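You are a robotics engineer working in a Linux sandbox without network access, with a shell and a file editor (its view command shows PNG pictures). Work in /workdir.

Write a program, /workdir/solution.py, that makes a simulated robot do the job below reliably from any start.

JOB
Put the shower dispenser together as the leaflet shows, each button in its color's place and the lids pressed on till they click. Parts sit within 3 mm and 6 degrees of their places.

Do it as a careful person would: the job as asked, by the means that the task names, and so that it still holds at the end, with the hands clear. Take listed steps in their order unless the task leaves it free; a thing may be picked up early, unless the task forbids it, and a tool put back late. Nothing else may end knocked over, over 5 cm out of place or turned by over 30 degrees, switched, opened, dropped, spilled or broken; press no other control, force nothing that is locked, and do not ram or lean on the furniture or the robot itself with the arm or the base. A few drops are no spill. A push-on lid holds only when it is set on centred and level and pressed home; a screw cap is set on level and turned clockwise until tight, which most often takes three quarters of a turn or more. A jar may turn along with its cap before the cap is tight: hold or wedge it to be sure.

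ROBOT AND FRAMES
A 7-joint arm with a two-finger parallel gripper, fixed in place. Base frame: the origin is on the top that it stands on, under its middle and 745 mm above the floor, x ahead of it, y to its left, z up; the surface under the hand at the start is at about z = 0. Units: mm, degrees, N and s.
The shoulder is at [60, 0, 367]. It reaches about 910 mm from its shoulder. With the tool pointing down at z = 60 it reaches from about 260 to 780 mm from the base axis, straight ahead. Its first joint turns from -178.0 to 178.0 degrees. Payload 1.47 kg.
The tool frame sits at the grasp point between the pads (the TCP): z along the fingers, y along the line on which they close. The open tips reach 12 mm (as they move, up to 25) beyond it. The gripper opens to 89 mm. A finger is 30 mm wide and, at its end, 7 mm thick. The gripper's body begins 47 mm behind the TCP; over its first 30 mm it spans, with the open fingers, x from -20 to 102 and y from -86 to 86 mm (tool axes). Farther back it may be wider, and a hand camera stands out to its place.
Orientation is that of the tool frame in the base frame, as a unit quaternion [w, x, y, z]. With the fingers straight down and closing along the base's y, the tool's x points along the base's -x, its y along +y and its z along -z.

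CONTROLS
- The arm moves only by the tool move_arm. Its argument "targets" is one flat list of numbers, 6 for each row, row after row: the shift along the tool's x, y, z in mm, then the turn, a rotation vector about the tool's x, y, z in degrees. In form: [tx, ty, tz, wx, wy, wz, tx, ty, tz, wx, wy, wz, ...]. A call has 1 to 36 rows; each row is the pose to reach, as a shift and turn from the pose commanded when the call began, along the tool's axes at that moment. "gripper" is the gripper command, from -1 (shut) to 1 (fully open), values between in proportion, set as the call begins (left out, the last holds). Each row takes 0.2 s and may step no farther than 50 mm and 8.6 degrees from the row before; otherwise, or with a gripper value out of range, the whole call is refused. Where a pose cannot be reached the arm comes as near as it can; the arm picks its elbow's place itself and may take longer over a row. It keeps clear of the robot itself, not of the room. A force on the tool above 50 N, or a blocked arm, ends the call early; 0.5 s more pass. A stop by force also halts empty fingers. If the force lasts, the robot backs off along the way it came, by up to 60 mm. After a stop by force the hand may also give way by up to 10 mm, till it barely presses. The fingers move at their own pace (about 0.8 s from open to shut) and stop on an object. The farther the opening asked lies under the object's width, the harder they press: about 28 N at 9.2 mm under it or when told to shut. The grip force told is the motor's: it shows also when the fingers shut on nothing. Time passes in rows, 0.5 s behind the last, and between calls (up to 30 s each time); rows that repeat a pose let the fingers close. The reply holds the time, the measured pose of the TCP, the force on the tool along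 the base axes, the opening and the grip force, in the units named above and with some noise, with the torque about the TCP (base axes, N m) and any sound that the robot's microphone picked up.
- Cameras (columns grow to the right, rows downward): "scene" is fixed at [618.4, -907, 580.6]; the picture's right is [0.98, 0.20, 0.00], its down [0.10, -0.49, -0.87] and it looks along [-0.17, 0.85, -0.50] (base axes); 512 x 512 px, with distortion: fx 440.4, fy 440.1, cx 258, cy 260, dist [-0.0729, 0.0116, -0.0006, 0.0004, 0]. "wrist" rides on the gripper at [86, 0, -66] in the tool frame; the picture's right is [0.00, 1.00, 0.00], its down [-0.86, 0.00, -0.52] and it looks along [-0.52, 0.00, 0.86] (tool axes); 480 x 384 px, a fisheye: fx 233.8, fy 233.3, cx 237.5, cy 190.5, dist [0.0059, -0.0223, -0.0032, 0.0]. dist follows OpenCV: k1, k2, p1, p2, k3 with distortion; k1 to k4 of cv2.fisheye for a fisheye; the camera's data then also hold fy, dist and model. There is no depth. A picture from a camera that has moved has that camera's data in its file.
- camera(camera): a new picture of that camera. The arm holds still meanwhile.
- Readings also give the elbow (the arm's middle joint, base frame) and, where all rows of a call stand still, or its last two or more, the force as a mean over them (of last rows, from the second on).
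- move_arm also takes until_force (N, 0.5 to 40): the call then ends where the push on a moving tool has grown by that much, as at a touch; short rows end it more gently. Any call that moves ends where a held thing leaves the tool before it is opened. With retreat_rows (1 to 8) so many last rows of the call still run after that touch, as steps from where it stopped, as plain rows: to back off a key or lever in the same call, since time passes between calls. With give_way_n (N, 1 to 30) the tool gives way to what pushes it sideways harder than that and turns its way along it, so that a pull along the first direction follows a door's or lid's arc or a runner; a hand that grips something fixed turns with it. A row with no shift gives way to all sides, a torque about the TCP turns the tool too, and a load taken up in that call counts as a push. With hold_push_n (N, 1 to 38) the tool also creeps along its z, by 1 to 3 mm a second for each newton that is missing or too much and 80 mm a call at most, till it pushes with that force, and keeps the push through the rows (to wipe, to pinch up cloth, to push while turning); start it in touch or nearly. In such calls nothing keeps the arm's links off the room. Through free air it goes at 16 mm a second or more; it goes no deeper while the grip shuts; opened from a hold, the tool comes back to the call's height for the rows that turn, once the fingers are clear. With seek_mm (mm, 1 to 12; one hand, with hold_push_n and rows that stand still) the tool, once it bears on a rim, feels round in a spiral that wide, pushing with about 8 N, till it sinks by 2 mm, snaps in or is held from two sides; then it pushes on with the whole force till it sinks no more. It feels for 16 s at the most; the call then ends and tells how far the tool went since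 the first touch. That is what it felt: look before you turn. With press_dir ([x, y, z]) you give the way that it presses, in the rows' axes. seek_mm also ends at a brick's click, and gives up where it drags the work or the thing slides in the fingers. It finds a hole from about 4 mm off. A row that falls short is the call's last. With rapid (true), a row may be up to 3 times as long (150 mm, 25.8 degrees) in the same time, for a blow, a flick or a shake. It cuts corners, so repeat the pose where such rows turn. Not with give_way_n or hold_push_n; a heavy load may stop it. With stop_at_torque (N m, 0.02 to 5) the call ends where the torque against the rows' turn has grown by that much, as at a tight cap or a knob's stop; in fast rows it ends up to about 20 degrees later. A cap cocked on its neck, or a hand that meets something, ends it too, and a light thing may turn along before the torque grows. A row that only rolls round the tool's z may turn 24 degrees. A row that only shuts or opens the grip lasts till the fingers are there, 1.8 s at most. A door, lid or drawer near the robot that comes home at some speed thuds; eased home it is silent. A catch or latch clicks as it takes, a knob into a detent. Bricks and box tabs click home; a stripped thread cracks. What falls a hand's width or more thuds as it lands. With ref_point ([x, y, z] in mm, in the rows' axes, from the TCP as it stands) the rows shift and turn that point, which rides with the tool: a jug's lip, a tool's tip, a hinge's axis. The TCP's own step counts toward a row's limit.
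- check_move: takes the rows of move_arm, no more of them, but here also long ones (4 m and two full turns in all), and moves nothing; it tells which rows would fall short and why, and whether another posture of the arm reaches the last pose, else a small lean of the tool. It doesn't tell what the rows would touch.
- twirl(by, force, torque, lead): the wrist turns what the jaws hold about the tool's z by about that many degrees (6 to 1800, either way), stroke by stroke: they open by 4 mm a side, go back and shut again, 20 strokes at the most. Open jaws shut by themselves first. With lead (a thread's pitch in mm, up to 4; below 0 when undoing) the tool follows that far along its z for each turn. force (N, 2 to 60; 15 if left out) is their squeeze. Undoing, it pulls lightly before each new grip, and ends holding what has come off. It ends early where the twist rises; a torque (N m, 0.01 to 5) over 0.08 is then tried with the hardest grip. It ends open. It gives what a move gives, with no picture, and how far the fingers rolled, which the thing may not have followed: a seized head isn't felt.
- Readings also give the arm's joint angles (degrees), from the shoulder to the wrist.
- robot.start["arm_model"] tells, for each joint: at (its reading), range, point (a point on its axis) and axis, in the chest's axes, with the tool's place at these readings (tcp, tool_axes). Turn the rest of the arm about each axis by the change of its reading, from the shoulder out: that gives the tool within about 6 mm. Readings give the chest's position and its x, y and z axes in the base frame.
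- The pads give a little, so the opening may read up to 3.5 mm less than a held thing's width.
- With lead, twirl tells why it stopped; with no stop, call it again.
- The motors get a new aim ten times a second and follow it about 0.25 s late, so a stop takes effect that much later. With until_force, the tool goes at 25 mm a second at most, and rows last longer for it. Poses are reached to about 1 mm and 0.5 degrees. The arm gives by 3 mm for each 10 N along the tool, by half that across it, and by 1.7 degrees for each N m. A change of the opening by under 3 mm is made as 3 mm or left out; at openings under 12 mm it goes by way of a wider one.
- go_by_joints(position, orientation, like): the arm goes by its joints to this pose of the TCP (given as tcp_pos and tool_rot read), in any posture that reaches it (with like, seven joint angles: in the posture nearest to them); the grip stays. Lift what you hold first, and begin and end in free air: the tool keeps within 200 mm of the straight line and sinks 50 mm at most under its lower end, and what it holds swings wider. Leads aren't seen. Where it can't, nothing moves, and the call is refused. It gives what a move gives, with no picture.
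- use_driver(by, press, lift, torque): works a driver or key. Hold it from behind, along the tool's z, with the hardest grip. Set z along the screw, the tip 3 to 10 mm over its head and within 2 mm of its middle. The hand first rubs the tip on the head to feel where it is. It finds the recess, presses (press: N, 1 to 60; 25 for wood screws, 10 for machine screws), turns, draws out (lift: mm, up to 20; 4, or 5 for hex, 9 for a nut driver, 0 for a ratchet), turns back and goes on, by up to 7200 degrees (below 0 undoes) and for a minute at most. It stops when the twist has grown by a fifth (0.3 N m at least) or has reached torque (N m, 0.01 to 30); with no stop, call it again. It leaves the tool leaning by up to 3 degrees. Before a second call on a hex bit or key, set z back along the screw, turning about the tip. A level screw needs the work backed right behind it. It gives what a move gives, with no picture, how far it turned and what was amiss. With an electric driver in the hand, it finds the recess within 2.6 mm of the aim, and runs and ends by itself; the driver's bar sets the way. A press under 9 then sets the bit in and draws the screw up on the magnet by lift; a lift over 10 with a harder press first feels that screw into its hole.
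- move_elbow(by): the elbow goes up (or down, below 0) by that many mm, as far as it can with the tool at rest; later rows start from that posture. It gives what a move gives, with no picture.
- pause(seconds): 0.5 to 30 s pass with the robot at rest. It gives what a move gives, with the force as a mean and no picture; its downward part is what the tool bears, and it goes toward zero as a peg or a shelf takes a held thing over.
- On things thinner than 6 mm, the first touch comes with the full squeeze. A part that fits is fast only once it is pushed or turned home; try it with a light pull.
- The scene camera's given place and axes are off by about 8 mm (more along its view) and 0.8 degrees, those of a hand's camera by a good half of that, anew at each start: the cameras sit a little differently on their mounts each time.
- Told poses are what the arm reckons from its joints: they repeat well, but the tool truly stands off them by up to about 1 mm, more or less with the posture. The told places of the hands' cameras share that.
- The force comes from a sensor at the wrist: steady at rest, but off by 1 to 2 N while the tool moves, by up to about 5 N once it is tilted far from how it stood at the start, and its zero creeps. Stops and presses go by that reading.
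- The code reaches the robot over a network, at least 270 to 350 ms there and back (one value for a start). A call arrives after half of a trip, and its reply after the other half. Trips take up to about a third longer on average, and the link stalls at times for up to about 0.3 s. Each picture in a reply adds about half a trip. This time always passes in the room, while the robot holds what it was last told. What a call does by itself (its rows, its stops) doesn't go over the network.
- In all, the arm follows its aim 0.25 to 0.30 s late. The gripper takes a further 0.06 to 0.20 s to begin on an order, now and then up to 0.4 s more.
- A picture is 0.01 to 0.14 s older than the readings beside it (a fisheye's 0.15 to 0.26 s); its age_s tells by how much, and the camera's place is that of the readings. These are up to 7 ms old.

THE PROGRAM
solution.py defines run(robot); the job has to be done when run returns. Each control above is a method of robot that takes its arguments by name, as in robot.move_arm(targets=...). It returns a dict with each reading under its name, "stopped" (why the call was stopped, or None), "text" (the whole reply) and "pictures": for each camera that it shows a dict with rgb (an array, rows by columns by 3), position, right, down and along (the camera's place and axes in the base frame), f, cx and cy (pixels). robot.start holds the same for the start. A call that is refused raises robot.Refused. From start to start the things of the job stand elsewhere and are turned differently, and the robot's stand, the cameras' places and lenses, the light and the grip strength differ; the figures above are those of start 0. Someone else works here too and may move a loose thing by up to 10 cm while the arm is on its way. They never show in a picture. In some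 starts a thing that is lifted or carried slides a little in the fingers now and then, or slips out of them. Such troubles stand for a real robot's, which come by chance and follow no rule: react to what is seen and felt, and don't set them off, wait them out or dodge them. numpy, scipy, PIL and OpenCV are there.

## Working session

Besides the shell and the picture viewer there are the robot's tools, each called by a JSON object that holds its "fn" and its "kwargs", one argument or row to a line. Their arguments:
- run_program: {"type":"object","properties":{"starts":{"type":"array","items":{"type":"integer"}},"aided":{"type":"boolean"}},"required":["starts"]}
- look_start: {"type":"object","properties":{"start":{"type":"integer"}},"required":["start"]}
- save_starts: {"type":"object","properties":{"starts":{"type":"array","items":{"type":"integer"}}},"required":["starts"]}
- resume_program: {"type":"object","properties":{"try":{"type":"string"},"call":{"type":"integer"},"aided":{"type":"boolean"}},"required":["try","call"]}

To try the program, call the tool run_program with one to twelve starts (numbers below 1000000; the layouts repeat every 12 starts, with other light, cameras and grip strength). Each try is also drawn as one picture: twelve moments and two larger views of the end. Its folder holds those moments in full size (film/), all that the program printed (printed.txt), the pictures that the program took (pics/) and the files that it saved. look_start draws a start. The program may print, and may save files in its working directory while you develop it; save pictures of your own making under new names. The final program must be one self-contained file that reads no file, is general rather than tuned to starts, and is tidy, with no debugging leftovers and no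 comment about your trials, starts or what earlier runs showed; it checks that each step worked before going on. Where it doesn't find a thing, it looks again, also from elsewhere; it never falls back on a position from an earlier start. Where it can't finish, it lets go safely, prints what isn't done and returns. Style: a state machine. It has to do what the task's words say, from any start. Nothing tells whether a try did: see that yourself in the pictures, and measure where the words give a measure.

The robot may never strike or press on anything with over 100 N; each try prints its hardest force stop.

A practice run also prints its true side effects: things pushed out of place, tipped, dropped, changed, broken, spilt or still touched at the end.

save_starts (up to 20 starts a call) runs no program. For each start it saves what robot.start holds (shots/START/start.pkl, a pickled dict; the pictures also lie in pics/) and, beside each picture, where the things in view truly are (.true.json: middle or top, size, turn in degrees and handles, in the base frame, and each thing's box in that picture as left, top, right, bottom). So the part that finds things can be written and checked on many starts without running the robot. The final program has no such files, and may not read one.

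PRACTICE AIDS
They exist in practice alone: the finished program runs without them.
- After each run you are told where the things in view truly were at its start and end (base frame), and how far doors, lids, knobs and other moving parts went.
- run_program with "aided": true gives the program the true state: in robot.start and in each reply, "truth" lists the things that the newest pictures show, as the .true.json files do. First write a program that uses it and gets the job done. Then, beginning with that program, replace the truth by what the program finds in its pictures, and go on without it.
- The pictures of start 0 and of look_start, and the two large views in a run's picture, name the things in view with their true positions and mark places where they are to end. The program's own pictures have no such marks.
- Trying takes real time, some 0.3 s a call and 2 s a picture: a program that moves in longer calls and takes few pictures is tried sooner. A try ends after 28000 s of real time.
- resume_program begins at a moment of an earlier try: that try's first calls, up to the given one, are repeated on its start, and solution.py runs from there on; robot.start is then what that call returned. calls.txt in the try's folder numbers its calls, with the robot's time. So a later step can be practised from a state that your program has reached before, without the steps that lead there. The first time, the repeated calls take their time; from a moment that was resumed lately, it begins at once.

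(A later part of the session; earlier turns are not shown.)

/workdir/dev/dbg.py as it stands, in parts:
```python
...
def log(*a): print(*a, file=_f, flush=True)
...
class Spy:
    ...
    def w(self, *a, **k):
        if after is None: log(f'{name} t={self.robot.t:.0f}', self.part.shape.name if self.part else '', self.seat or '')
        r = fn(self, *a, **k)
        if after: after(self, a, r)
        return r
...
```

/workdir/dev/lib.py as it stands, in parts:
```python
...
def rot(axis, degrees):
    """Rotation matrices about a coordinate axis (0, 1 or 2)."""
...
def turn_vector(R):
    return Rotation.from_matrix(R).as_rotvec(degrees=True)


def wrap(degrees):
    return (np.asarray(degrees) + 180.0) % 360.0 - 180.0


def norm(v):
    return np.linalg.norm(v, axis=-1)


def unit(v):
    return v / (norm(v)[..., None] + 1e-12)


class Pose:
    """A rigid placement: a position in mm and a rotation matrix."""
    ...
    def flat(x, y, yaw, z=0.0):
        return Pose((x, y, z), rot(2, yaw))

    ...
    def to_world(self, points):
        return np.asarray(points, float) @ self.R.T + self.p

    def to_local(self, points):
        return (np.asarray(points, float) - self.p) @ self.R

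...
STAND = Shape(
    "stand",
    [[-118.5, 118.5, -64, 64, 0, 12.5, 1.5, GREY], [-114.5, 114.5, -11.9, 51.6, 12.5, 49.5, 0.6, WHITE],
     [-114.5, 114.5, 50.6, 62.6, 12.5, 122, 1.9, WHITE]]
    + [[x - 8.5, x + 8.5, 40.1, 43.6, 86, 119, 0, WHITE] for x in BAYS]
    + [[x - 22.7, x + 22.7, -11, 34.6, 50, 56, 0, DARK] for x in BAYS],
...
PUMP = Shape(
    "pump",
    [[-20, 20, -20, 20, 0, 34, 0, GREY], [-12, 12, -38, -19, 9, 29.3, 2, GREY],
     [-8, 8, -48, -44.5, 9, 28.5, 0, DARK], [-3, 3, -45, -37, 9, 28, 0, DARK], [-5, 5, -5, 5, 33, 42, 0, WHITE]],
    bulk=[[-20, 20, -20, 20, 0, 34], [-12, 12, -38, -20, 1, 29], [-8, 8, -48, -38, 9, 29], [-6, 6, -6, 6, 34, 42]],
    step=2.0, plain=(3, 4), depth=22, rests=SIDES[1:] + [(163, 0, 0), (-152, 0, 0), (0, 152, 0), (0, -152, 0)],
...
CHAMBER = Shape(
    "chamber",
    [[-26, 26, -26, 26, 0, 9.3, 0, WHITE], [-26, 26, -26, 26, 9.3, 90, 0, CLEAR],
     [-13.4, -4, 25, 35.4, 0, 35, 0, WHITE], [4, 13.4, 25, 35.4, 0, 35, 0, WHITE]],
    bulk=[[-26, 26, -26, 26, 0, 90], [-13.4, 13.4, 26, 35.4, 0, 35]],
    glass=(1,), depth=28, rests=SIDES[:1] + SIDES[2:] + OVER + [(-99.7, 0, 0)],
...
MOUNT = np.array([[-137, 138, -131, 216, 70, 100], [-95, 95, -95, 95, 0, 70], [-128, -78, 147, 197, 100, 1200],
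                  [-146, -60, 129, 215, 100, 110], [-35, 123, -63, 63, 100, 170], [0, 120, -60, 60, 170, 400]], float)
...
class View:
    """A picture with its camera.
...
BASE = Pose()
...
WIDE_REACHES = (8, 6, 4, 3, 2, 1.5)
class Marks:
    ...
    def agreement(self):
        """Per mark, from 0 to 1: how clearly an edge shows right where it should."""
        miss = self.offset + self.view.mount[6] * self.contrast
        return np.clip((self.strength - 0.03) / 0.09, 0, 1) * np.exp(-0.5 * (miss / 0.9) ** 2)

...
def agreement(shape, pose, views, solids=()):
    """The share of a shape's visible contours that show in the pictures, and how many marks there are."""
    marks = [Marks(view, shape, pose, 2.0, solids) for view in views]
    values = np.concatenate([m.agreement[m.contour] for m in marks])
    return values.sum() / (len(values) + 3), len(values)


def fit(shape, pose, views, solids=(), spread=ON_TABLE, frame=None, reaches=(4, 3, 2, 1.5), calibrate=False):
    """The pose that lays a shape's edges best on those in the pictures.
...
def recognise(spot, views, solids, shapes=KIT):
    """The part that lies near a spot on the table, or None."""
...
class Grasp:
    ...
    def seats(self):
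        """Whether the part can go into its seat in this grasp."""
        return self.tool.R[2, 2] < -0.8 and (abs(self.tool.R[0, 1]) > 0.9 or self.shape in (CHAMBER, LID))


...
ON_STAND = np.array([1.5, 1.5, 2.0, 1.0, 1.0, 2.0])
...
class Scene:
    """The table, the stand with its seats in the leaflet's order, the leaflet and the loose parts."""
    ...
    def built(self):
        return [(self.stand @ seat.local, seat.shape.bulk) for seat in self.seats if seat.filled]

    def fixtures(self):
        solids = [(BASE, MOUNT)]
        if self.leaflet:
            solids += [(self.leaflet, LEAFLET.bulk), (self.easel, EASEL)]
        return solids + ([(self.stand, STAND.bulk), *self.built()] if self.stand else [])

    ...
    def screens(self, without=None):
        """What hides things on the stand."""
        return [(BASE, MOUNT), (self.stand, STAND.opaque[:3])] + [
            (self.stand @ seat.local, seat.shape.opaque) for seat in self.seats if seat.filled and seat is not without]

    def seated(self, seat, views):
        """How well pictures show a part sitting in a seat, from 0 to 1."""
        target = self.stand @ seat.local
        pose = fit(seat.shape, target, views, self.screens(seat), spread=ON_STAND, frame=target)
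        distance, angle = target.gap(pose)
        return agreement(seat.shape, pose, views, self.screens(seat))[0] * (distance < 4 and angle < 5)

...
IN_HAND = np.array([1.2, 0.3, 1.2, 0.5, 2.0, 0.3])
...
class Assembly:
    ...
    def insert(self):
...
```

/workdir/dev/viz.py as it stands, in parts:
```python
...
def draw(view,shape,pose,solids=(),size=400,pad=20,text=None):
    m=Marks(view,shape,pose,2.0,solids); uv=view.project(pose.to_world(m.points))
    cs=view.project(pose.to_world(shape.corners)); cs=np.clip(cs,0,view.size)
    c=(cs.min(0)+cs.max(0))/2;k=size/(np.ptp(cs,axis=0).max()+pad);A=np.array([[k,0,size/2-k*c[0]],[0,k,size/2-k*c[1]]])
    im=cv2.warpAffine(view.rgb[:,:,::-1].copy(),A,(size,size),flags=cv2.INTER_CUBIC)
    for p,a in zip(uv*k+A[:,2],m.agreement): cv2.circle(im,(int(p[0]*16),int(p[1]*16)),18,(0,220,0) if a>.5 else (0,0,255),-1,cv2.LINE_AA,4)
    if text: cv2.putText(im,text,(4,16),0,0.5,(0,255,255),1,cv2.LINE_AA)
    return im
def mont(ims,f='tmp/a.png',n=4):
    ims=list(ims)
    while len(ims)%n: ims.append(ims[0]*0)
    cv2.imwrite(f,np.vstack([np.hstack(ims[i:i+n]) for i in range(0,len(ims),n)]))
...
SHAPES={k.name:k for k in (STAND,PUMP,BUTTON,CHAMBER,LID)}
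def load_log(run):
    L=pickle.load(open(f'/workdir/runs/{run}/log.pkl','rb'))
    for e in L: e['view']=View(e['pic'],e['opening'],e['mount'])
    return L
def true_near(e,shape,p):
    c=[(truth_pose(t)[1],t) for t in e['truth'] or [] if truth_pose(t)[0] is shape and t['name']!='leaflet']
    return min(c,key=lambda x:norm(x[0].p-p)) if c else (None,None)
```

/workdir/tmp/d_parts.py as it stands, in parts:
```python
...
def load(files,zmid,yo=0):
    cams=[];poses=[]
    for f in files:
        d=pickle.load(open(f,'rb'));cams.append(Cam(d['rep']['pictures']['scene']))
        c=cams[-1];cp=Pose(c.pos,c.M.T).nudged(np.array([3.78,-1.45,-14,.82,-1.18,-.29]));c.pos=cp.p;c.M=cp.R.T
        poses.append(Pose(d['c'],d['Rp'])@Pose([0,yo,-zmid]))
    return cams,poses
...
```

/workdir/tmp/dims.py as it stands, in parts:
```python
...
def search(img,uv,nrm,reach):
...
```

```bash
cd /workdir && cat > dev/ins.py <<'E'
import re,sys,numpy as np
run=sys.argv[1]; a,b=int(sys.argv[2]),int(sys.argv[3]); W=int(sys.argv[4]) if len(sys.argv)>4 else 400
lines=open(f'/workdir/runs/{run}/log.txt').read().split('\n')[a:b]
S=np.eye(3); buf=[]; p0=None; on=False
num=lambda s:np.array([float(x) for x in s.split()])
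def flush():
    global buf
    if buf: print('    ',' '.join(buf)[:W]); buf=[]
for l in lines:
    m=re.search(r'sight_seat stand agree (\S+) at \[(.*?)\].*yaw (\S+)',l)
    if m: flush(); yaw=np.radians(float(m[3])); S=np.array([[np.cos(yaw),-np.sin(yaw),0],[np.sin(yaw),np.cos(yaw),0],[0,0,1]]); O=num(m[2]); p0=None; on=True; print('  stand',m[1],m[2]); continue
    if l and not l.startswith(' '): flush(); on=False; print(l[:110])
    if 'held' in l or 'seated' in l: flush(); print(' ',l.strip()[:90])
    m=re.search(r'#(\d+) \d+s move_arm (\{.*\})? -> \[(.*?)\] F\[(.*?)\] w(\S+) (.*)',l)
    if m and on:
        p,F=num(m[3]),num(m[4])
        if p0 is None: p0=p; F0=F; buf.append(f'#{m[1]}')
        d=S.T@(p-O); f=S.T@(F-F0)
        if np.abs(f).max()>1.2 or m[6].strip() or len(buf)==3: buf.append(f'({d[0]:.1f},{d[1]:.1f},{d[2]:.1f} F{f[0]:.0f},{f[1]:.0f},{f[2]:.0f}{m[6].strip()[:30]})')
        else: buf.append(f'{d[2]:.0f}')
flush()
E
grep -n '^insert' runs/026_start16/log.txt | tr '\n' ' '; echo; python3 dev/ins.py 026_start16 1020 1235 330
```

```text
117:insert t=168 pump right pump 234:insert t=308 pump middle pump 299:insert t=379 pump left pump 361:insert t=446 button middle button 531:insert t=625 button middle button 711:insert t=806 button left button 774:insert t=870 button right button 885:insert t=972 chamber right chamber 952:insert t=1041 chamber left chamber 1016:insert t=1111 chamber middle chamber 1087:insert t=1188 lid right lid 1271:insert t=1374 lid middle lid 1426:insert t=1526 lid left lid 
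  stand 0.92/66 455.6  60.8   1.9
     #694 216
  held True  [ 0.8  0.1 84.6] [  0.7  -0.5 -90. ]
  stand 0.90/33 455.7  61.3   1.8
     #696 208 208 (-0.4,8.4,206.4 F0,0,-0) 205 204 202 201 199 195 191 186 (-0.5,9.5,183.3 F1,2,0) 179 175 173 172 171 169 (0.2,10.0,168.1 F-1,-0,1) (0.4,10.0,167.8 F-1,1,5) (0.8,10.0,167.8 F-2,2,8) (1.2,10.5,167.4 F-3,3,10) (0.7,10.4,167.5 F-0,2,5) 168 266
verify t=1153 chamber middle chamber
  seated chamber agree 0.49/241 at [448.7  69.   85. ] rot [-0.3  0.6] yaw 44.8
choose t=1153 chamber middle chamber
examine t=1153 lid middle chamber
choose t=1162 lid middle chamber
pick t=1168 lid right lid
carry t=1180 lid right lid
  held True  [ 0.5  0.  30.4] [-1.5  0.1 -0. ]
insert t=1188 lid right lid
  held True  [ 0.2  0.1 30.7] [-1.8 -0.   0. ]
  stand 0.87/46 455.8  60.9   1.9
     #744 217
  held True  [ 0.4  0.1 30.6] [-1.6  0.  -0. ]
  stand 0.85/46 455.8  61.1   1.8
     #746 208 208 (77.8,9.8,206.0 F0,-0,0) 205 204 (78.0,9.1,203.5 F-1,-0,4) (78.5,9.6,203.6 F-1,-0,5) (78.5,9.1,203.4 F-1,-0,6) (78.7,8.2,202.9 F-2,-0,10) 204 217
  held True  [ 0.4  0.1 30.5] [-1.6  0.   0. ]
  stand 0.86/46 455.5  61.    1.9
     #758 208 208 (78.4,11.4,206.7 F-0,-0,0) 205 203 (78.7,11.2,203.3 F0,-0,2) (78.9,10.9,203.5 F-1,-0,6) (79.2,10.5,203.4 F-1,-0,7) (79.5,9.7,202.9 F-2,0,11) 204 217
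  held True  [ 0.5  0.1 30.5] [-1.5  0.  -0. ]
  stand 0.87/46 455.8  60.7   1.8
     #770 208 207 (78.0,8.5,206.1 F-0,-0,0) 204 (78.1,8.4,203.8 F-0,-0,2) (78.6,8.1,203.4 F-1,-0,4) (78.7,7.5,203.4 F-2,-0,8) (79.0,7.2,203.3 F-2,-0,10) 204 218
  held True  [ 0.5  0.1 30.4] [-1.5  0.  -0. ]
  stand 0.87/47 455.8  60.6   1.9
     #781 207 208 (75.6,9.6,206.8 F-0,0,0) 204 (76.0,9.4,204.3 F-1,1,2) (76.2,9.3,204.2 F-1,1,5) (76.1,9.5,204.1 F-1,1,8) 206 217
  held True  [ 0.3  0.1 30.5] [-1.8 -0.   0. ]
  stand 0.85/46 455.7  60.8   1.9
     #791 207 208 (80.0,10.3,206.3 F-0,0,-0) 205 204 (80.8,9.7,203.7 F-1,0,4) (80.9,9.5,203.7 F-1,0,6) (81.1,9.3,203.6 F-3,1,10) 204 217
  held True  [ 0.5  0.1 30.4] [-1.6 -0.   0. ]
  stand 0.87/46 455.9  60.9   1.9
     #802 208 207 (78.7,7.0,206.6 F-0,0,0) 206 204 (79.3,6.2,203.5 F-0,0,4) (79.2,6.1,203.4 F-1,0,5) (79.2,5.7,203.3 F-1,0,7) (79.8,5.4,203.2 F-2,2,11) 204 217
  held True  [ 0.4  0.1 30.4] [-1.7 -0.   0. ]
  stand 0.87/47 456.   60.7   1.9
     #814 208 208 (78.1,12.6,206.2 F0,-0,-0) 205 203 202 201 199 (78.6,12.8,198.6 F-0,0,3) (79.1,12.8,198.5 F-0,0,3) (79.0,12.6,198.3 F-1,1,7) (79.1,12.7,198.2 F-2,1,9) (79.1,12.6,198.1 F-2,2,11) (79.3,12.4,197.7 F-4,3,15) (78.8,12.7,197.0 F-4,3,16heard: snap) (78.5,12.8,197.0 F-2,2,8) 197 240
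verify t=1310 lid right lid
  seated lid agree 0.77/78 at [503.2 124.2 168.4] rot [0.1 0. ] yaw 44.8
choose t=1310 lid right lid
examine t=1310 lid right lid
choose t=1320 lid right lid
pick t=1326 lid 
carry t=1338 lid 
```

```bash
cd /workdir && cat > dev/t26.py <<'E'
import sys; sys.path.insert(0,'/workdir/dev')
from viz import *
np.set_printoptions(precision=1)
MID={'pump':[0,-14,21],'button':[0,0,15],'chamber':[0,5,45],'lid':[0,0,10.7]}
def cases(pat):
    for run in sorted(glob.glob(f'/workdir/runs/{pat}*')):
        L=pickle.load(open(run+'/log.pkl','rb'))
        for i,e in enumerate(L[:-2]):
            if e['where'][0]=='carry' and L[i+1]['where'][0]=='sight_seat' and L[i+2]['where'][0]=='sight_seat': yield run[14:],i,L[i:i+3]
def scene_of(e):
    sc=Scene(); sc.stand=Pose(*e['stand'])
    for s,fl in zip(sc.seats,e['filled']): s.filled=fl
    return sc
if __name__=='__main__':
  for run,i,(c,h,e) in cases(sys.argv[1]):
    if c['load'][0] not in sys.argv[2:]: continue
    sh=SHAPES[c['load'][0]]; held=Pose(*c['load'][1]); v=View(e['pic'],e['opening'],e['mount']); sc=scene_of(e); R=sc.stand.R
    T,t=true_near(e,sh,(v.tool@held).p); ST,_=true_near(e,STAND,sc.stand.p)
    if T is None or ST is None: continue
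    tc=np.array(t['centre']); seat=sc.seats[e['seat']]
    st=fit(STAND,sc.stand,[v],[(BASE,MOUNT),*sc.built(),(v.tool@held,sh.bulk)],spread=np.array([2,2,.4,.1,.1,.6]))
    P=fit(sh,v.tool@held,[v],sc.screens(),spread=IN_HAND,frame=v.tool@Pose((0,0,12)),reaches=(3,2,1.5))
    a=(tc-P.to_world(MID[sh.name]))@R; b=(ST.p+R@seat.local.p-st.to_world(seat.local.p))@R
    print(run,i,sh.name[0],'toolx',(v.tool.R[:,0]@R).round(1),'nom',(tc-(v.tool@held).to_world(MID[sh.name]))@R,'fit',a,'seat',b,'rel',a-b,'tilt',turn_vector(rot(2,-st.yaw)@st.R)[:2],turn_vector(rot(2,-P.yaw)@P.R)[:2])
E
export OMP_NUM_THREADS=1; python3 dev/t26.py 026 lid chamber | sed 's/  */ /g; s/026_start//'; grep -h '^mount' runs/026*/log.txt
```

```text
12 69 c toolx [-1. 0. -0.3] nom [-1.9 -0.3 -1.2] fit [-0.8 -0.4 -1.1] seat [ 0.7 -0.1 -0.8] rel [-1.5 -0.4 -0.3] tilt [ 0.1 -0. ] [ 0.3 -0.1]
12 77 c toolx [ 0. -1. -0.] nom [-0.4 -0.8 -0.7] fit [-0.3 -0.4 -0.2] seat [ 0.6 0.3 -0.9] rel [-1. -0.7 0.7] tilt [ 0.1 -0. ] [ 0. -0.2]
12 93 c toolx [-0. -1. 0.3] nom [-0.8 -1.2 0.3] fit [-0.6 -0.9 0.1] seat [ 0.5 -0.1 -1. ] rel [-1.1 -0.8 1.1] tilt [ 0.1 -0. ] [ 0.2 -0.1]
12 108 l toolx [-0. -1. 0.] nom [-0.2 0. -5.6] fit [-0.2 -0.3 -5.5] seat [ 0.4 -0.1 -1.1] rel [-0.6 -0.2 -4.4] tilt [ 0. -0.] [ 0.5 -2.6]
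12 116 l toolx [-0. -1. 0.1] nom [-0.5 -0.6 0.2] fit [-0.5 -0.1 -0.5] seat [ 0.3 0.4 -1.1] rel [-0.8 -0.5 0.6] tilt [ 0. -0.1] [-0. -6.5]
12 125 l toolx [ 0. -1. 0.] nom [-0.4 0.2 -0.1] fit [-0.4 0.4 -0.8] seat [ 0.3 0.2 -1.1] rel [-0.7 0.2 0.3] tilt [ 0. -0.] [-0.1 -0.3]
13 76 c toolx [-0. -1. 0.] nom [-0.1 -0.5 -2.3] fit [ 0.1 -0.9 -1.2] seat [ 0. -1. -0.8] rel [ 0.1 0.1 -0.4] tilt [0.5 0. ] [0.5 0.1]
13 84 c toolx [ 1. 0. -0.3] nom [ 0.7 -0.6 -1.1] fit [-0.1 -0.4 -1.5] seat [-0. -1. -0.5] rel [-0.1 0.6 -1.1] tilt [0.5 0. ] [0.7 0.3]
13 92 c toolx [-0.9 -0. 0.5] nom [-0.7 -1. -1.6] fit [-0.8 -1.2 -1.1] seat [ 0.4 -1.1 -0.5] rel [-1.2 -0.1 -0.6] tilt [0.5 0. ] [ 0.4 -0.4]
13 100 l toolx [-0. -1. -0.] nom [-0.2 -1.2 0. ] fit [-0.1 -1. -0.5] seat [-0.1 -0.8 -0.6] rel [ 0. -0.2 0.1] tilt [0.5 0. ] [-1.3 0.2]
13 108 l toolx [-0. -1. 0.] nom [-0.5 -0.9 -0.4] fit [-0.3 -0.9 -1.1] seat [-0.1 -0.8 -0.6] rel [-0.2 -0.1 -0.6] tilt [0.5 0. ] [-0.2 0.5]
13 120 l toolx [-0. -1. 0.] nom [-0.5 -2.3 -0.3] fit [-0.6 -2.5 -0.3] seat [-0. -0.9 -0.6] rel [-0.6 -1.6 0.3] tilt [0.5 0. ] [ 0.3 -0.1]
16 119 c toolx [ 0. -1. -0.3] nom [ 0. -0.6 -0.6] fit [ 0.1 0.2 -1.5] seat [-0.1 0.1 -1.8] rel [0.2 0.1 0.3] tilt [ 0.8 -0.1] [ 0.6 -0. ]
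16 127 c toolx [ 0. -1. -0.3] nom [-0.7 -0.6 -1.6] fit [-0.7 -0.2 -1.6] seat [-0.1 -0.2 -1.9] rel [-0.5 -0. 0.3] tilt [ 0.8 -0.1] [ 0.9 -0. ]
16 135 c toolx [-1. 0. -0.] nom [-1.9 0.3 -1. ] fit [-1.7 0.1 -0.7] seat [ 0. -0.5 -1.8] rel [-1.7 0.6 1.1] tilt [ 0.8 -0. ] [0.5 0.1]
16 143 l toolx [-0. -1. 0.] nom [ 0.1 -1.4 -1. ] fit [ 0.2 -0.8 -1.6] seat [ 0.1 -0.3 -1.8] rel [ 0.1 -0.4 0.3] tilt [ 0.8 -0. ] [ 0.7 -0.4]
16 161 l toolx [ 0. -1. 0.] nom [-0. -1.1 -0.8] fit [ 0.1 -0.1 -1.7] seat [ 0.1 -0.1 -1.9] rel [ 0.1 -0. 0.2] tilt [ 0.8 -0. ] [0.1 0.9]
16 175 l toolx [ 0. -1. 0.] nom [-0. -1.5 -0.8] fit [-0. -0.5 -1.8] seat [ 0.1 0.2 -1.8] rel [-0.2 -0.6 0.1] tilt [ 0.8 -0.1] [-0.2 -1.4]
20 62 c toolx [ 0. -1. 0.3] nom [ 0.2 0.6 -1.6] fit [ 0.4 -0.1 -0.7] seat [ 1.3 -0.2 -0.3] rel [-0.9 0.1 -0.3] tilt [0.3 0.2] [0.2 0.4]
20 70 c toolx [ 1. 0. -0.3] nom [ 1.2 0.3 -1.6] fit [ 1.1 0.6 -1.4] seat [ 1. 0.2 -0.3] rel [ 0.1 0.3 -1.1] tilt [0.3 0.2] [0.1 0.5]
20 78 c toolx [-1. 0. -0.] nom [-0.8 0.3 -0.6] fit [-0.4 -0.1 -0.5] seat [ 2.1 0.5 -0.3] rel [-2.5 -0.6 -0.2] tilt [0.3 0.2] [0.7 0.5]
20 86 l toolx [ 0. -1. 0.] nom [ 0.1 -0.4 -0.9] fit [ 0.2 0.6 -1.1] seat [ 1.1 -0.1 -0.5] rel [-0.9 0.7 -0.7] tilt [0.3 0.2] [0.4 0.1]
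20 94 l toolx [-0. -1. -0.] nom [-0.2 -0. -0.8] fit [-0.1 0.4 -1.2] seat [ 1.2 0.3 -0.4] rel [-1.3 0.1 -0.7] tilt [0.3 0.2] [0.2 0.1]
20 102 l toolx [ 0. -1. 0.] nom [ 0.9 -0.7 -0.9] fit [ 0.9 -0.5 -1.2] seat [ 1.5 -0. -0.5] rel [-0.6 -0.4 -0.6] tilt [0.3 0.2] [ 0.3 -0.8]
22 70 c toolx [ 0. -1. -0.3] nom [-0.6 -0.8 -0.7] fit [-0.7 -1.4 -1.3] seat [-1.1 -0.1 -0.9] rel [ 0.4 -1.3 -0.3] tilt [ 0.5 -0. ] [ 0.6 -0.2]
22 84 c toolx [-0. -1. -0.3] nom [-0.3 -0.9 -0.2] fit [-0.3 -1.5 -0.1] seat [-1.2 -1.3 -0.7] rel [ 0.8 -0.2 0.6] tilt [ 0.5 -0. ] [ 0.6 -0. ]
22 92 c toolx [ 0. -1. -0.] nom [-0.6 -1. -1.4] fit [-0.6 -0.7 -1.1] seat [-0.9 -1.7 -0.8] rel [ 0.3 1. -0.3] tilt [ 0.5 -0. ] [ 0.7 -0.1]
22 106 c toolx [ 0.9 -0. -0.5] nom [-0.1 -0.4 -1.1] fit [-0.4 -0.6 -0.9] seat [-0.6 -1.4 -0.6] rel [ 0.2 0.8 -0.2] tilt [ 0.5 -0.1] [0.5 0. ]
22 120 c toolx [ 1. 0. -0.3] nom [ 0.8 -0.8 -0.3] fit [ 0.1 -0.8 -1.5] seat [-0.7 -1.3 -0.6] rel [ 0.9 0.5 -0.8] tilt [ 0.5 -0.1] [0.6 0.1]
22 128 c toolx [ 1. 0. -0.] nom [-0.6 -0.3 -0.7] fit [-0.2 -0.3 -1.3] seat [-0.8 -1.3 -0.6] rel [ 0.7 1. -0.7] tilt [ 0.5 -0.1] [ 0.4 -0.1]
22 142 c toolx [ 1. 0. -0.3] nom [ 0.2 -0.2 -1.7] fit [ 0.5 -0.1 -1.7] seat [-0.8 -0.9 -0.5] rel [ 1.3 0.8 -1.3] tilt [ 0.5 -0.1] [ 0.4 -0.3]
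mount [-0.51, -2.84, -4.19, 0.03, -0.19, 0.35, 0.78]
mount [-1.96, 4.34, -3.63, -0.34, 0.6, 0.04, 0.3]
mount [5.64, -0.98, 14.45, -0.21, -0.02, -0.11, 1.47]
mount [3.83, 0.7, 4.92, -0.4, -0.06, -0.13, 0.4]
mount [-0.4, 4.45, 3.89, 0.21, -0.07, 0.26, 0.32]
mount [5.42, -3.85, -1.62, -0.35, 0.31, -0.05, 0.59]
```

```bash
cd /workdir && cat > dev/t27.py <<'E'
import sys,os; sys.path.insert(0,'/workdir/dev')
from viz import *
from t26 import scene_of, MID
np.set_printoptions(precision=2)
f='/workdir/tmp/prec.pkl'
if not os.path.exists(f):
    D={}
    for run in sorted(glob.glob('/workdir/runs/026_*'))+[f'/workdir/runs/025_start{k}' for k in (14,15,17,18,19)]:
        L=pickle.load(open(run+'/log.pkl','rb')); k=max(i for i,e in enumerate(L[:30]) if e['where'][-1]=='calibrate')
        ins=[L[i:i+3] for i,e in enumerate(L[:-2]) if e['where'][0]=='carry' and L[i+1]['where'][0]=='sight_seat' and L[i+2]['where'][0]=='sight_seat'][:13]
        picks=[L[i-1:i+1] for i,e in enumerate(L) if e['where'][0]=='pick' and L[i-1]['where'][0]=='pick'][:12]
        D[run[14:]]=(L[:k+2],ins,picks)
    pickle.dump(D,open(f,'wb'))
D=pickle.load(open(f,'rb'))
def calib(L,spread):
    vs=[View(e['pic'],e['opening'],L[-1]['mount']) for e in L[:-1]]; S=Pose(*L[-1]['stand']); S=Pose.flat(*S.to_world([0,0,30])[:2],S.yaw)
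    for r in (WIDE_REACHES,(3,2,1.5,1.5)): S=fit(STAND,S,vs,[(BASE,MOUNT)],spread=spread,reaches=r,calibrate=True)
    return vs[0].mount,S
if __name__=='__main__':
  res={}
  for run,(L,ins,picks) in D.items():
    for name,spread in (('old',None),('level',[10,10,.4,.002,.002,15]),('flat',[10,10,.005,.002,.002,15])):
        m,S=(L[-1]['mount'],Pose(*L[-1]['stand'])) if spread is None else calib(L,np.array(spread))
        if spread: print(run,name,m,S.p[2].round(2))
        for c,h,e in ins:
            sh=SHAPES[c['load'][0]]; held=Pose(*c['load'][1]); v=View(e['pic'],e['opening'],m); sc=scene_of(e); sc.stand=S; R=rot(2,S.yaw)
            T,t=true_near(e,sh,(v.tool@held).p); ST,_=true_near(e,STAND,S.p)
            if T is None or ST is None: continue
            tc=np.array(t['centre']); seat=sc.seats[e['seat']]
            st=fit(STAND,S,[v],[(BASE,MOUNT),*sc.built(),(v.tool@held,sh.bulk)],spread=np.array([2,2,.4,.1,.1,.6] if spread is None else [2,2,.4,.002,.002,.6]))
            P=fit(sh,v.tool@held,[v],sc.screens(),spread=IN_HAND,frame=v.tool@Pose((0,0,12)),reaches=(3,2,1.5))
            a=(tc-P.to_world(MID[sh.name]))@R
            if a[2]<-3: continue
            for sn,s in (('near',st),('calib',S)):
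                res.setdefault((sh.name,sn,name),[]).append(a-(ST.p+R@seat.local.p-s.to_world(seat.local.p))@R)
  for k in sorted(res): E=np.array(res[k]); print(k,len(E),'mean',E.mean(0),'sd',E.std(0),'max',np.abs(E).max(0))
E
export OMP_NUM_THREADS=1; python3 dev/t27.py | sed 's/  */ /g'
```

```text
026_start12 level [-0.46 -3.3 -3.96 -0.03 -0.21 0.34 0.79] 0.44
026_start12 flat [-0.45 -3.55 -3.59 -0.04 -0.21 0.34 0.79] 0.0
026_start13 level [-2.48 3.11 -3.59 -0.57 0.69 -0.07 0.16] -0.07
026_start13 flat [-2.49 3.14 -3.65 -0.57 0.69 -0.07 0.16] -0.0
026_start16 level [ 5.27 -1.83 14.88 -0.3 0.02 -0.14 1.29] 0.65
026_start16 flat [ 5.27 -2.24 15.41 -0.32 0.02 -0.15 1.3 ] 0.0
026_start20 level [ 3.64 0.07 4.58 -0.47 -0.03 -0.15 0.61] 0.15
026_start20 flat [ 3.65 -0.01 4.71 -0.47 -0.03 -0.15 0.61] 0.0
026_start21 level [-0.52 3.96 4.19 0.13 -0.05 0.23 0.33] 0.31
026_start21 flat [-0.52 3.79 4.46 0.12 -0.05 0.23 0.33] 0.0
026_start22 level [ 5.27 -5.05 -1.34 -0.54 0.34 -0.05 0.5 ] -0.1
026_start22 flat [ 5.27 -5. -1.42 -0.54 0.34 -0.05 0.5 ] -0.0
025_start14 level [ 0.24 -2.6 -3.72 -0.41 0.07 -0.53 0.25] 0.13
025_start14 flat [ 0.23 -2.67 -3.61 -0.42 0.07 -0.53 0.25] 0.0
025_start15 level [-1.25 -0.29 2.08 -0.56 -0.02 0.1 0.54] 0.03
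025_start15 flat [-1.24 -0.3 2.1 -0.56 -0.02 0.1 0.54] 0.0
025_start17 level [-2.35 0.48 -3.25 0.08 -0.07 0.14 0.32] 0.58
025_start17 flat [-2.34 0.14 -2.82 0.06 -0.07 0.14 0.35] 0.0
025_start18 level [-1.09 5.22 5.67 0.66 0.03 -0.09 0.29] 0.24
025_start18 flat [-1.08 5.08 5.89 0.65 0.03 -0.09 0.29] 0.0
025_start19 level [ 2.15 -0.91 -5.07 0.32 0.23 0.31 0.5 ] -0.07
025_start19 flat [ 2.16 -0.87 -5.12 0.32 0.23 0.31 0.5 ] -0.0
('button', 'calib', 'flat') 67 mean [-0.04 -0.65 -0.36] sd [0.48 0.66 0.86] max [1.13 2.01 2.95]
('button', 'calib', 'level') 67 mean [-0.05 -0.65 -0.3 ] sd [0.48 0.69 0.87] max [1.13 2.08 2.98]
('button', 'calib', 'old') 67 mean [-0.07 -0.73 -0.49] sd [0.5 0.66 0.94] max [1.09 2.25 3.03]
('button', 'near', 'flat') 67 mean [-0.32 -0.53 -0.09] sd [0.54 0.75 0.84] max [1.6 1.96 2.74]
('button', 'near', 'level') 67 mean [-0.32 -0.59 -0.03] sd [0.55 0.76 0.86] max [1.59 1.99 2.77]
('button', 'near', 'old') 67 mean [-0.23 -0.63 -0.28] sd [0.41 0.74 0.92] max [1.31 2.11 2.82]
('chamber', 'calib', 'flat') 19 mean [-0.39 -0.45 -0.68] sd [0.49 0.39 0.48] max [1.36 1.32 1.21]
('chamber', 'calib', 'level') 19 mean [-0.38 -0.45 -0.66] sd [0.49 0.39 0.51] max [1.26 1.34 1.23]
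('chamber', 'calib', 'old') 19 mean [-0.26 -0.69 -0.21] sd [0.79 0.53 0.58] max [2.11 1.93 1.01]
('chamber', 'near', 'flat') 19 mean [-0.42 -0.01 -0.71] sd [0.73 0.54 0.5 ] max [2.14 1.38 1.42]
('chamber', 'near', 'level') 19 mean [-0.43 -0.02 -0.69] sd [0.73 0.54 0.53] max [2.16 1.35 1.43]
('chamber', 'near', 'old') 19 mean [-0.3 -0.49 -0.15] sd [0.95 0.55 0.61] max [2.18 1.94 1.1 ]
('lid', 'calib', 'flat') 11 mean [-0.47 -0.69 -0.66] sd [0.35 0.71 0.34] max [1.11 1.8 1.05]
('lid', 'calib', 'level') 11 mean [-0.49 -0.67 -0.61] sd [0.33 0.7 0.32] max [1.12 1.87 0.96]
('lid', 'calib', 'old') 11 mean [-0.33 -1.44 -0.24] sd [0.39 0.81 0.43] max [0.93 3.04 1.01]
('lid', 'near', 'flat') 11 mean [-0.39 -0.31 -0.61] sd [0.47 0.62 0.35] max [1.24 1.23 0.96]
('lid', 'near', 'level') 11 mean [-0.4 -0.3 -0.56] sd [0.46 0.59 0.33] max [1.24 1.38 0.95]
('lid', 'near', 'old') 11 mean [-0.34 -1.26 -0.19] sd [0.3 0.8 0.42] max [0.86 2.96 0.92]
('pump', 'calib', 'flat') 33 mean [-0.14 -0.3 -0.62] sd [0.37 0.47 0.52] max [0.94 1.34 1.68]
('pump', 'calib', 'level') 33 mean [-0.15 -0.32 -0.59] sd [0.38 0.49 0.51] max [0.97 1.34 1.57]
('pump', 'calib', 'old') 33 mean [-0.04 -0.51 -0.38] sd [0.43 0.46 0.45] max [0.93 1.24 1.35]
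('pump', 'near', 'flat') 33 mean [-0.34 0.2 -0.42] sd [0.39 0.68 0.53] max [1.29 1.75 1.33]
('pump', 'near', 'level') 33 mean [-0.35 0.18 -0.4 ] sd [0.4 0.68 0.53] max [1.28 1.7 1.34]
('pump', 'near', 'old') 33 mean [-0.28 -0.05 -0.33] sd [0.41 0.57 0.47] max [1.17 1.71 1.03]
```

```bash
cd /workdir && cat > dev/t28.py <<'E'
from t27 import *
res={}
FLAT=np.array([10,10,.005,.002,.002,15])
for run,(L,ins,picks) in D.items():
    m,S=calib(L,FLAT)
    for h,e in picks:
        sh=SHAPES[e['part'][0]]; P0=Pose(*e['part'][1]); T,t=true_near(e,sh,P0.p)
        if T is None or norm(T.p-P0.p)>6 or P0.p[2]>5: continue
        vs=[View(x['pic'],x['opening'],m) for x in (h,e)]
        for name,sp in (('old',[10,10,.4,.15,.15,15]),('flat',FLAT)):
          for vn,vv in (('both',vs),('near',vs[1:])):
            P=Pose.flat(*P0.p[:2],P0.yaw)
            for _ in range(2): P=fit(sh,P,vv,spread=np.array(sp))
            err=np.array(t['centre'])-P.to_world(MID[sh.name]); ax=unit(vs[1].tool.R[:,0]*[1,1,0])
            res.setdefault((sh.name,vn,name),[]).append([err@ax,err@np.cross(Z,ax),agreement(sh,P,vs[1:])[0]])
for k in sorted(res): E=np.array(res[k]); print(k,len(E),'mean',E.mean(0),'sd',E.std(0),'max',np.abs(E).max(0)[:2],E[:,2].min().round(2))
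E
cd dev; export OMP_NUM_THREADS=1; python3 t28.py | sed 's/  */ /g'
```

```text
('button', 'both', 'flat') 29 mean [ 0.27 -0.1 0.82] sd [0.61 0.48 0.09] max [1.98 1.08] 0.52
('button', 'both', 'old') 29 mean [ 0.15 -0.1 0.84] sd [0.58 0.48 0.08] max [1.67 1.07] 0.61
('button', 'near', 'flat') 29 mean [ 0.46 -0.08 0.84] sd [0.72 0.49 0.08] max [2.25 1.15] 0.64
('button', 'near', 'old') 29 mean [ 0.28 -0.07 0.86] sd [0.68 0.49 0.08] max [1.81 1.14] 0.63
('chamber', 'both', 'flat') 14 mean [-0.28 -0.05 0.61] sd [0.53 0.3 0.06] max [1.3 0.58] 0.48
('chamber', 'both', 'old') 14 mean [-0.35 -0.06 0.62] sd [0.55 0.3 0.07] max [1.36 0.6 ] 0.49
('chamber', 'near', 'flat') 14 mean [-0.19 -0.02 0.61] sd [0.56 0.3 0.06] max [1.29 0.49] 0.5
('chamber', 'near', 'old') 14 mean [-0.33 -0.02 0.62] sd [0.55 0.29 0.07] max [1.36 0.5 ] 0.51
('lid', 'both', 'flat') 5 mean [ 0.48 -0.19 0.88] sd [0.38 0.23 0.06] max [0.8 0.49] 0.8
('lid', 'both', 'old') 5 mean [ 0.43 -0.18 0.91] sd [0.35 0.23 0.03] max [0.66 0.48] 0.88
('lid', 'near', 'flat') 5 mean [ 0.65 -0.18 0.92] sd [0.55 0.22 0.03] max [1.23 0.51] 0.88
('lid', 'near', 'old') 5 mean [ 0.48 -0.17 0.94] sd [0.44 0.21 0.02] max [0.92 0.49] 0.9
('pump', 'both', 'flat') 42 mean [ 0.33 -0.02 0.74] sd [0.47 0.54 0.09] max [1.27 1.38] 0.37
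('pump', 'both', 'old') 42 mean [ 0.16 -0.01 0.77] sd [0.5 0.54 0.08] max [1.11 1.37] 0.43
('pump', 'near', 'flat') 42 mean [0.57 0. 0.75] sd [0.54 0.56 0.09] max [1.62 1.52] 0.39
('pump', 'near', 'old') 42 mean [0.22 0.01 0.78] sd [0.53 0.57 0.08] max [1.24 1.48] 0.43
```

```bash
cd /workdir && cat > dev/t29.py <<'E'
import sys; sys.path.insert(0,'/workdir/dev')
from viz import *
from t26 import scene_of
ims=[]
for run in ('026_start12','026_start16','026_start20'):
    L=load_log(run)
    for e in [e for e in L if e['where'][0]=='verify' and 6<=e['seat']<9][1:3]:
        sc=scene_of(e); seat=sc.seats[e['seat']]; T=sc.stand@seat.local; v=e['view']
        P=fit(CHAMBER,T,[v],sc.screens(seat),spread=ON_STAND,frame=T)
        ims.append(draw(v,CHAMBER,P,sc.screens(seat),size=440,text=f"{agreement(CHAMBER,P,[v],sc.screens(seat))[0]:.2f}"))
mont(ims,n=3)
E
export OMP_NUM_THREADS=1; python3 dev/t29.py
```

```text
(no output)
```

View /workdir/tmp/a.png

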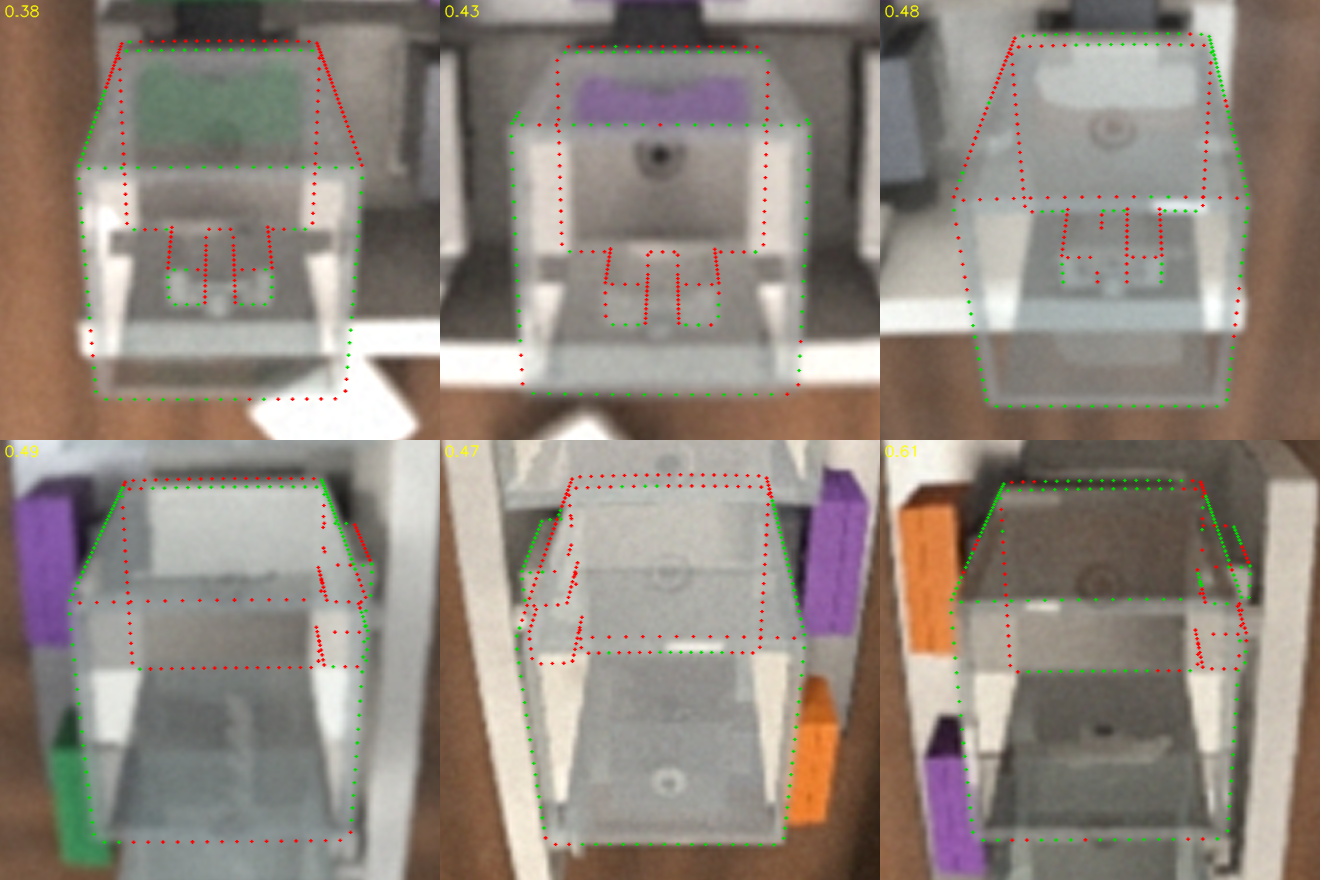

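```bash
cd /workdir && cat > dev/t30.py <<'E'
import sys; sys.path.insert(0,'/workdir/dev')
from viz import *
from t26 import scene_of
import lib
OLD=CHAMBER.opaque; res={}
for run in sorted(glob.glob('/workdir/runs/026*')):
  L=load_log(run[14:])
  for name,op in (('glass',OLD),('opaque',CHAMBER.boxes)):
    CHAMBER.opaque=op
    for i,e in enumerate(L):
        if e['where'][0]=='verify' and e['seat']>=6 or e['where'][-1]=='inspect' and L[i-2]['where'][-1]=='inspect':
            sc=scene_of(e); sc.stand=Pose.flat(*sc.stand.to_world([0,0,30])[:2],sc.stand.yaw); vs=[e['view']] if e['where'][0]=='verify' else [x['view'] for x in L[i-2:i+1]]
            for k,seat in enumerate(sc.seats):
                if len(vs)==1 and seat.shape is not sc.seats[e['seat']].shape or len(vs)==1 and seat.filled: continue
                if seat.shape is PUMP and sc.seats[k+6].filled: continue
                T,t=true_near(e,seat.shape,(sc.stand@seat.local).p)
                here=t is not None and norm(np.array(t['centre'])-(sc.stand@seat.local).to_world(seat.shape.middle))<8
                res.setdefault((seat.shape.name,len(vs),bool(here),name),[]).append(sc.seated(seat,vs))
        if e['where'][-1]=='examine' and L[i-1]['where'][-1]=='examine' and e['part'][0]=='chamber':
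            P=Pose(*e['part'][1]); T,t=true_near(e,CHAMBER,P.p); sc=scene_of(e)
            so=sc.fixtures()+[(Pose(*p),SHAPES[n].bulk) for n,p in e['loose'] if norm(p[0]-P.p)>5]
            p=recognise(P.p*[1,1,0],[x['view'] for x in L[i-1:i+1]],so,[CHAMBER])
            res.setdefault(('exam',name),[]).append(abs(wrap(p.pose.yaw-T.yaw))/100+(p.pose.R[2,2]<.9)*9 if p else 9.99)
            if name=='glass': res.setdefault(('survey',),[]).append(abs(wrap(P.yaw-T.yaw))/100)
for k in sorted(res,key=str):
    v=np.sort(res[k]); print(k,len(v),(v*100).round().astype(int) if len(v)<12 else (np.r_[v[:5],np.median(v),v[-5:]]*100).round().astype(int))
E
export OMP_NUM_THREADS=1; python3 dev/t30.py
```

```text
('button', 3, False, 'glass') 22 [ 6  6  7 15 17 20 22 23 25 31 33]
('button', 3, False, 'opaque') 22 [ 6  6  7 15 17 20 22 23 25 31 33]
('button', 3, True, 'glass') 35 [70 71 71 72 73 79 87 90 91 92 92]
('button', 3, True, 'opaque') 35 [70 71 71 72 73 79 87 90 91 92 92]
('chamber', 1, False, 'glass') 15 [ 0 16 18 18 18 20 24 27 29 29 30]
('chamber', 1, False, 'opaque') 15 [ 0 12 18 19 20 22 24 24 28 30 31]
('chamber', 1, True, 'glass') 14 [38 44 45 46 47 50 57 61 62 63 67]
('chamber', 1, True, 'opaque') 14 [52 65 65 72 72 76 81 82 88 89 90]
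('chamber', 3, False, 'glass') 40 [ 9 10 11 12 12 15 18 18 18 18 19]
('chamber', 3, False, 'opaque') 40 [ 7  9  9 10 11 16 19 20 20 23 23]
('chamber', 3, True, 'glass') 17 [32 44 45 46 46 50 52 53 55 58 59]
('chamber', 3, True, 'opaque') 17 [49 55 55 57 58 68 70 73 73 74 77]
('exam', 'glass') 20 [0 0 0 0 0 0 1 1 1 1 1]
('exam', 'opaque') 20 [0 0 0 0 0 0 0 1 1 1 1]
('lid', 1, False, 'glass') 13 [13 19 28 34 36 40 43 43 44 49 50]
('lid', 1, False, 'opaque') 13 [ 9 12 18 18 34 36 36 40 43 43 50]
('lid', 1, True, 'glass') 12 [55 77 77 77 81 82 83 84 84 88 91]
('lid', 1, True, 'opaque') 12 [55 77 77 77 81 82 83 84 84 88 91]
('lid', 3, False, 'glass') 45 [ 0 12 13 13 14 18 27 29 36 42 44]
('lid', 3, False, 'opaque') 45 [ 0 12 13 13 14 18 27 29 38 41 43]
('lid', 3, True, 'glass') 12 [60 63 69 73 74 75 76 76 77 77 77]
('lid', 3, True, 'opaque') 12 [69 72 77 78 79 80 81 83 85 86 88]
('pump', 3, False, 'glass') 7 [22 23 23 26 27 28 31]
('pump', 3, False, 'opaque') 7 [22 23 23 26 27 28 31]
('pump', 3, True, 'glass') 35 [ 0 23 56 56 58 63 70 72 75 77 79]
('pump', 3, True, 'opaque') 35 [ 0 23 56 56 58 63 70 72 75 77 79]
('survey',) 20 [0 0 0 0 0 0 1 1 1 2 2]
```

```bash
cd /workdir && python3 dev/ins.py 026_start16 355 420 300 | cut -c1-330; python3 dev/ins.py 026_start16 525 627 300 | cut -c1-330;  python3 dev/ins.py 026_start16 770 807 300
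```

```text
  held True  [-4.6  0.2 30.3] [  -0.1   22.5 -178.6]
insert t=446 button middle button
  held True  [-5.1  0.1 30.5] [  -0.1   23.1 -178.5]
  stand 0.85/212 456.1  60.3   1.8
     #250 121
  held True SLID [-6.4  0.1 31.7] [  -0.2   21.4 -178.7]
  stand 0.75/167 456.   60.7   1.8
     #252 114 114 (0.1,-38.3,112.9 F-0,-0,-0) 112 111 108 107 106 (-0.1,-40.2,103.5 F-0,-3,3) 114 121
  held True  [-6.1  0.1 31.1] [  -0.2   23.1 -178.5]
  stand 0.79/157 456.2  60.4   1.9
     #264 113 113 (-0.1,-36.7,112.2 F0,-0,0) 111 110 108 (0.1,-37.4,106.7 F0,-1,2) 115 121
  held True SLID [-2.1  0.2 28.8] [  -0.2   21.4 -178.6]
  stand 0.80/156 455.9  60.6   1.9
     #274 110 111 (0.4,-42.5,109.7 F0,-0,-0) 108 106 105 104 102 98 94 (0.2,-43.6,92.8 F-1,-0,7) 109 122
  held True  [-1.   0.3 28.7] [  -0.2   18.2 -178.9]
  stand 0.78/158 456.2  60.3   2. 
  held True  [ 4.   0.  30.4] [13.6 -0.1  0. ]
insert t=625 button middle button
  held True  [ 4.9  0.  30. ] [15.8 -0.  -0. ]
  stand 0.71/175 455.7  60.6   1.6
     #371 121
  held True  [ 4.3  0.  30.4] [14.4 -0.   0. ]
  stand 0.64/161 455.3  60.3   1.6
     #373 112 112 (-0.7,-40.3,110.8 F0,-0,-0) 108 108 106 104 101 96 96 (0.1,-41.4,94.5 F2,-2,2) 113 122
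  held True  [ 4.3 -0.  30.3] [14.5  0.   0. ]
  stand 0.56/157 455.3  60.2   1.6
     #387 112 112 (0.1,-38.8,110.9 F-0,0,0) 110 107 107 (0.5,-39.7,105.5 F0,-1,2) 113 121
  held True  [ 4.  -0.  30.5] [13.9 -0.   0. ]
  stand 0.57/160 455.4  60.4   1.7
     #397 112 112 (-0.2,-42.4,110.0 F1,-0,0) 109 108 107 104 103 99 95 (0.3,-43.0,93.5 F1,1,4) 112 121
  held True  [ 4.3 -0.  30.3] [14.2  0.   0. ]
  stand 0.58/155 455.3  60.5   1.6
     #411 112 112 (-1.8,-40.7,110.7 F-0,-0,-0) 109 (-1.5,-40.9,108.4 F2,-1,1) (-1.3,-41.2,107.2 F2,-2,2) 113 121
  held True  [ 4.4  0.  30.3] [14.9 -0.   0. ]
  stand 0.58/154 455.3  60.5   1.7
     #420 112 112 (1.8,-40.4,110.5 F-0,0,0) 109 108 107 105 104 99 96 92 90 (1.8,-39.8,88.2 F-1,-0,0) 88 (1.6,-40.4,86.2 F-2,-2,2) 86 86 164
verify t=719 button middle button
  seated button agree 0.02/85 at [481.3  36.3  58.1] rot [ 0.6 -0.1] yaw 45.2
SETBACK the middle button does not show in its place
  held True  [ 6.7 -0.1 29.1] [17.5  0.2 -0. ]
insert t=870 button right button
  held True  [ 5.3 -0.  30.1] [15.   0.1 -0. ]
  stand 0.64/182 456.4  61.4   1.6
     #536 122
  held True  [ 5.5  0.  29.9] [15. -0.  0.]
  stand 0.60/199 455.9  61.    1.4
     #538 112 113 (78.3,-38.2,111.2 F-0,-0,0) 110 107 106 105 104 100 96 92 90 88 88 (78.3,-39.3,86.5 F-0,-1,2) (78.2,-39.2,86.5 F-0,-1,2) 86 164
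verify t=900 button right button
  seated button agree 0.05/85 at [535.7  90.5  58.8] rot [ 0.6 -0.1] yaw 44.7
SETBACK the right button does not show in its place
```

```bash
cd /workdir && python3 dev/ins.py 026_start21 400 475 300; python3 dev/ins.py 026_start22 470 560 300 | head -12; cat > dev/tr.py <<'E'
import sys; sys.path.insert(0,'/workdir/dev')
from viz import *
np.set_printoptions(precision=1)
L=pickle.load(open(f'/workdir/runs/{sys.argv[1]}/log.pkl','rb')); last=None
for i,e in list(enumerate(L))[int(sys.argv[2]):int(sys.argv[3])]:
    S=Pose(*e['stand']); S=true_near(e,STAND,S.p)[0] or S
    ts=[(t['name'][:3] if 'cham' not in t['name'] else t['name'][-3:],*S.to_local(t['centre']).round(1).tolist()) for t in e['truth'] if t['name'] not in('leaflet','dispenser stand') and np.abs(S.to_local(t['centre'])[:2]).max()<130 and t['centre'][2]>22 and any(w in t['name'] for w in sys.argv[4:])]
    print(i,e['n'],e['where'][0][:6],' '.join(f'{n}({x},{y},{z:.0f})' for n,x,y,z in ts))
E
grep -n 'look' runs/026_start22/log.txt | awk -F: '$1>470 && $1<600' | cut -c1-50 | tr '\n' ' '
```

```text
  held True  [-9.6  0.  31.5] [-29.1  -0.    0. ]
insert t=493 button right button
  held True  [-10.2   0.   32. ] [-28.8  -0.    0. ]
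  stand 0.61/50 338.  213.2   1. 
     #266 124
  held True SLID [-15.7   0.   26.6] [-39.7  -0.    0. ]
  stand 0.81/15 338.3 213.2   1.1
     #268 113 114 (78.1,-36.2,112.2 F0,-0,-0) 111 108 107 106 104 101 97 93 (78.0,-36.0,92.2 F0,-1,4) 114 124
  held True  [-15.6   0.   26.5] [-39.  -0.  -0.]
  stand 0.73/15 338.  213.3   1. 
     #283 113 113 (78.0,-34.0,112.4 F-0,-0,-0) 111 109 107 106 105 100 96 (78.4,-33.9,93.8 F0,-1,6) 114 123
  held True  [-15.6   0.   26.5] [-38.9  -0.1   0. ]
  stand 0.74/15 338.  213.7   1. 
     #297 113 113 (78.5,-37.0,111.7 F0,-0,0) 111 109 108 106 104 100 96 92 91 90 88 86 86 86 167
verify t=567 button right button
  seated button agree 0.23/57 at [309.1 132.9  58. ] rot [ 0.1 -0. ] yaw -86.0
SETBACK the right button does not show in its place
recover t=567 button right button
insert t=620 button right button
  held True  [-3.7 -0.  31.8] [-14.9  -0.    0. ]
  stand 0.78/127 285.2 246.2   1. 
     #327 123
  held True  [-3.6 -0.  31.6] [-15.4   0.    0. ]
  stand 0.77/88 284.7 246.    0.8
     #329 114 114 (78.3,-31.3,112.5 F-0,0,0) 111 109 108 106 105 100 97 93 91 90 88 88 (78.6,-31.6,87.6 F-1,-1,3) (78.6,-31.6,87.6 F-1,-1,3) 88 166
verify t=654 button right button
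  seated button agree 0.51/85 at [364.1 211.4  56.4] rot [1.1 0.2] yaw 0.5
choose t=654 button right button
examine t=654 chamber right button
choose t=672 chamber right button
475:   #325 look 63 ['sight_seat', 'insert'] 481:   #328 look 64 ['sight_seat', 'insert'] 506:   #348 look 65 ['verify', 'run'] 513:   #351 look 66 ['look_from', 'examine'] 517:   #355 look 67 ['look_from', 'examine'] 523:   #358 look 68 ['pick', 'run'] 526:   #361 look 69 ['pick', 'run'] 533:   #366 look 70 ['carry', 'run'] 539:   #368 look 71 ['sight_seat', 'insert'] 545:   #371 look 72 ['sight_seat', 'insert'] 566:   #388 look 73 ['sight_seat', 'insert'] 588:   #406 look 74 ['sight_seat', 'insert'] 
```

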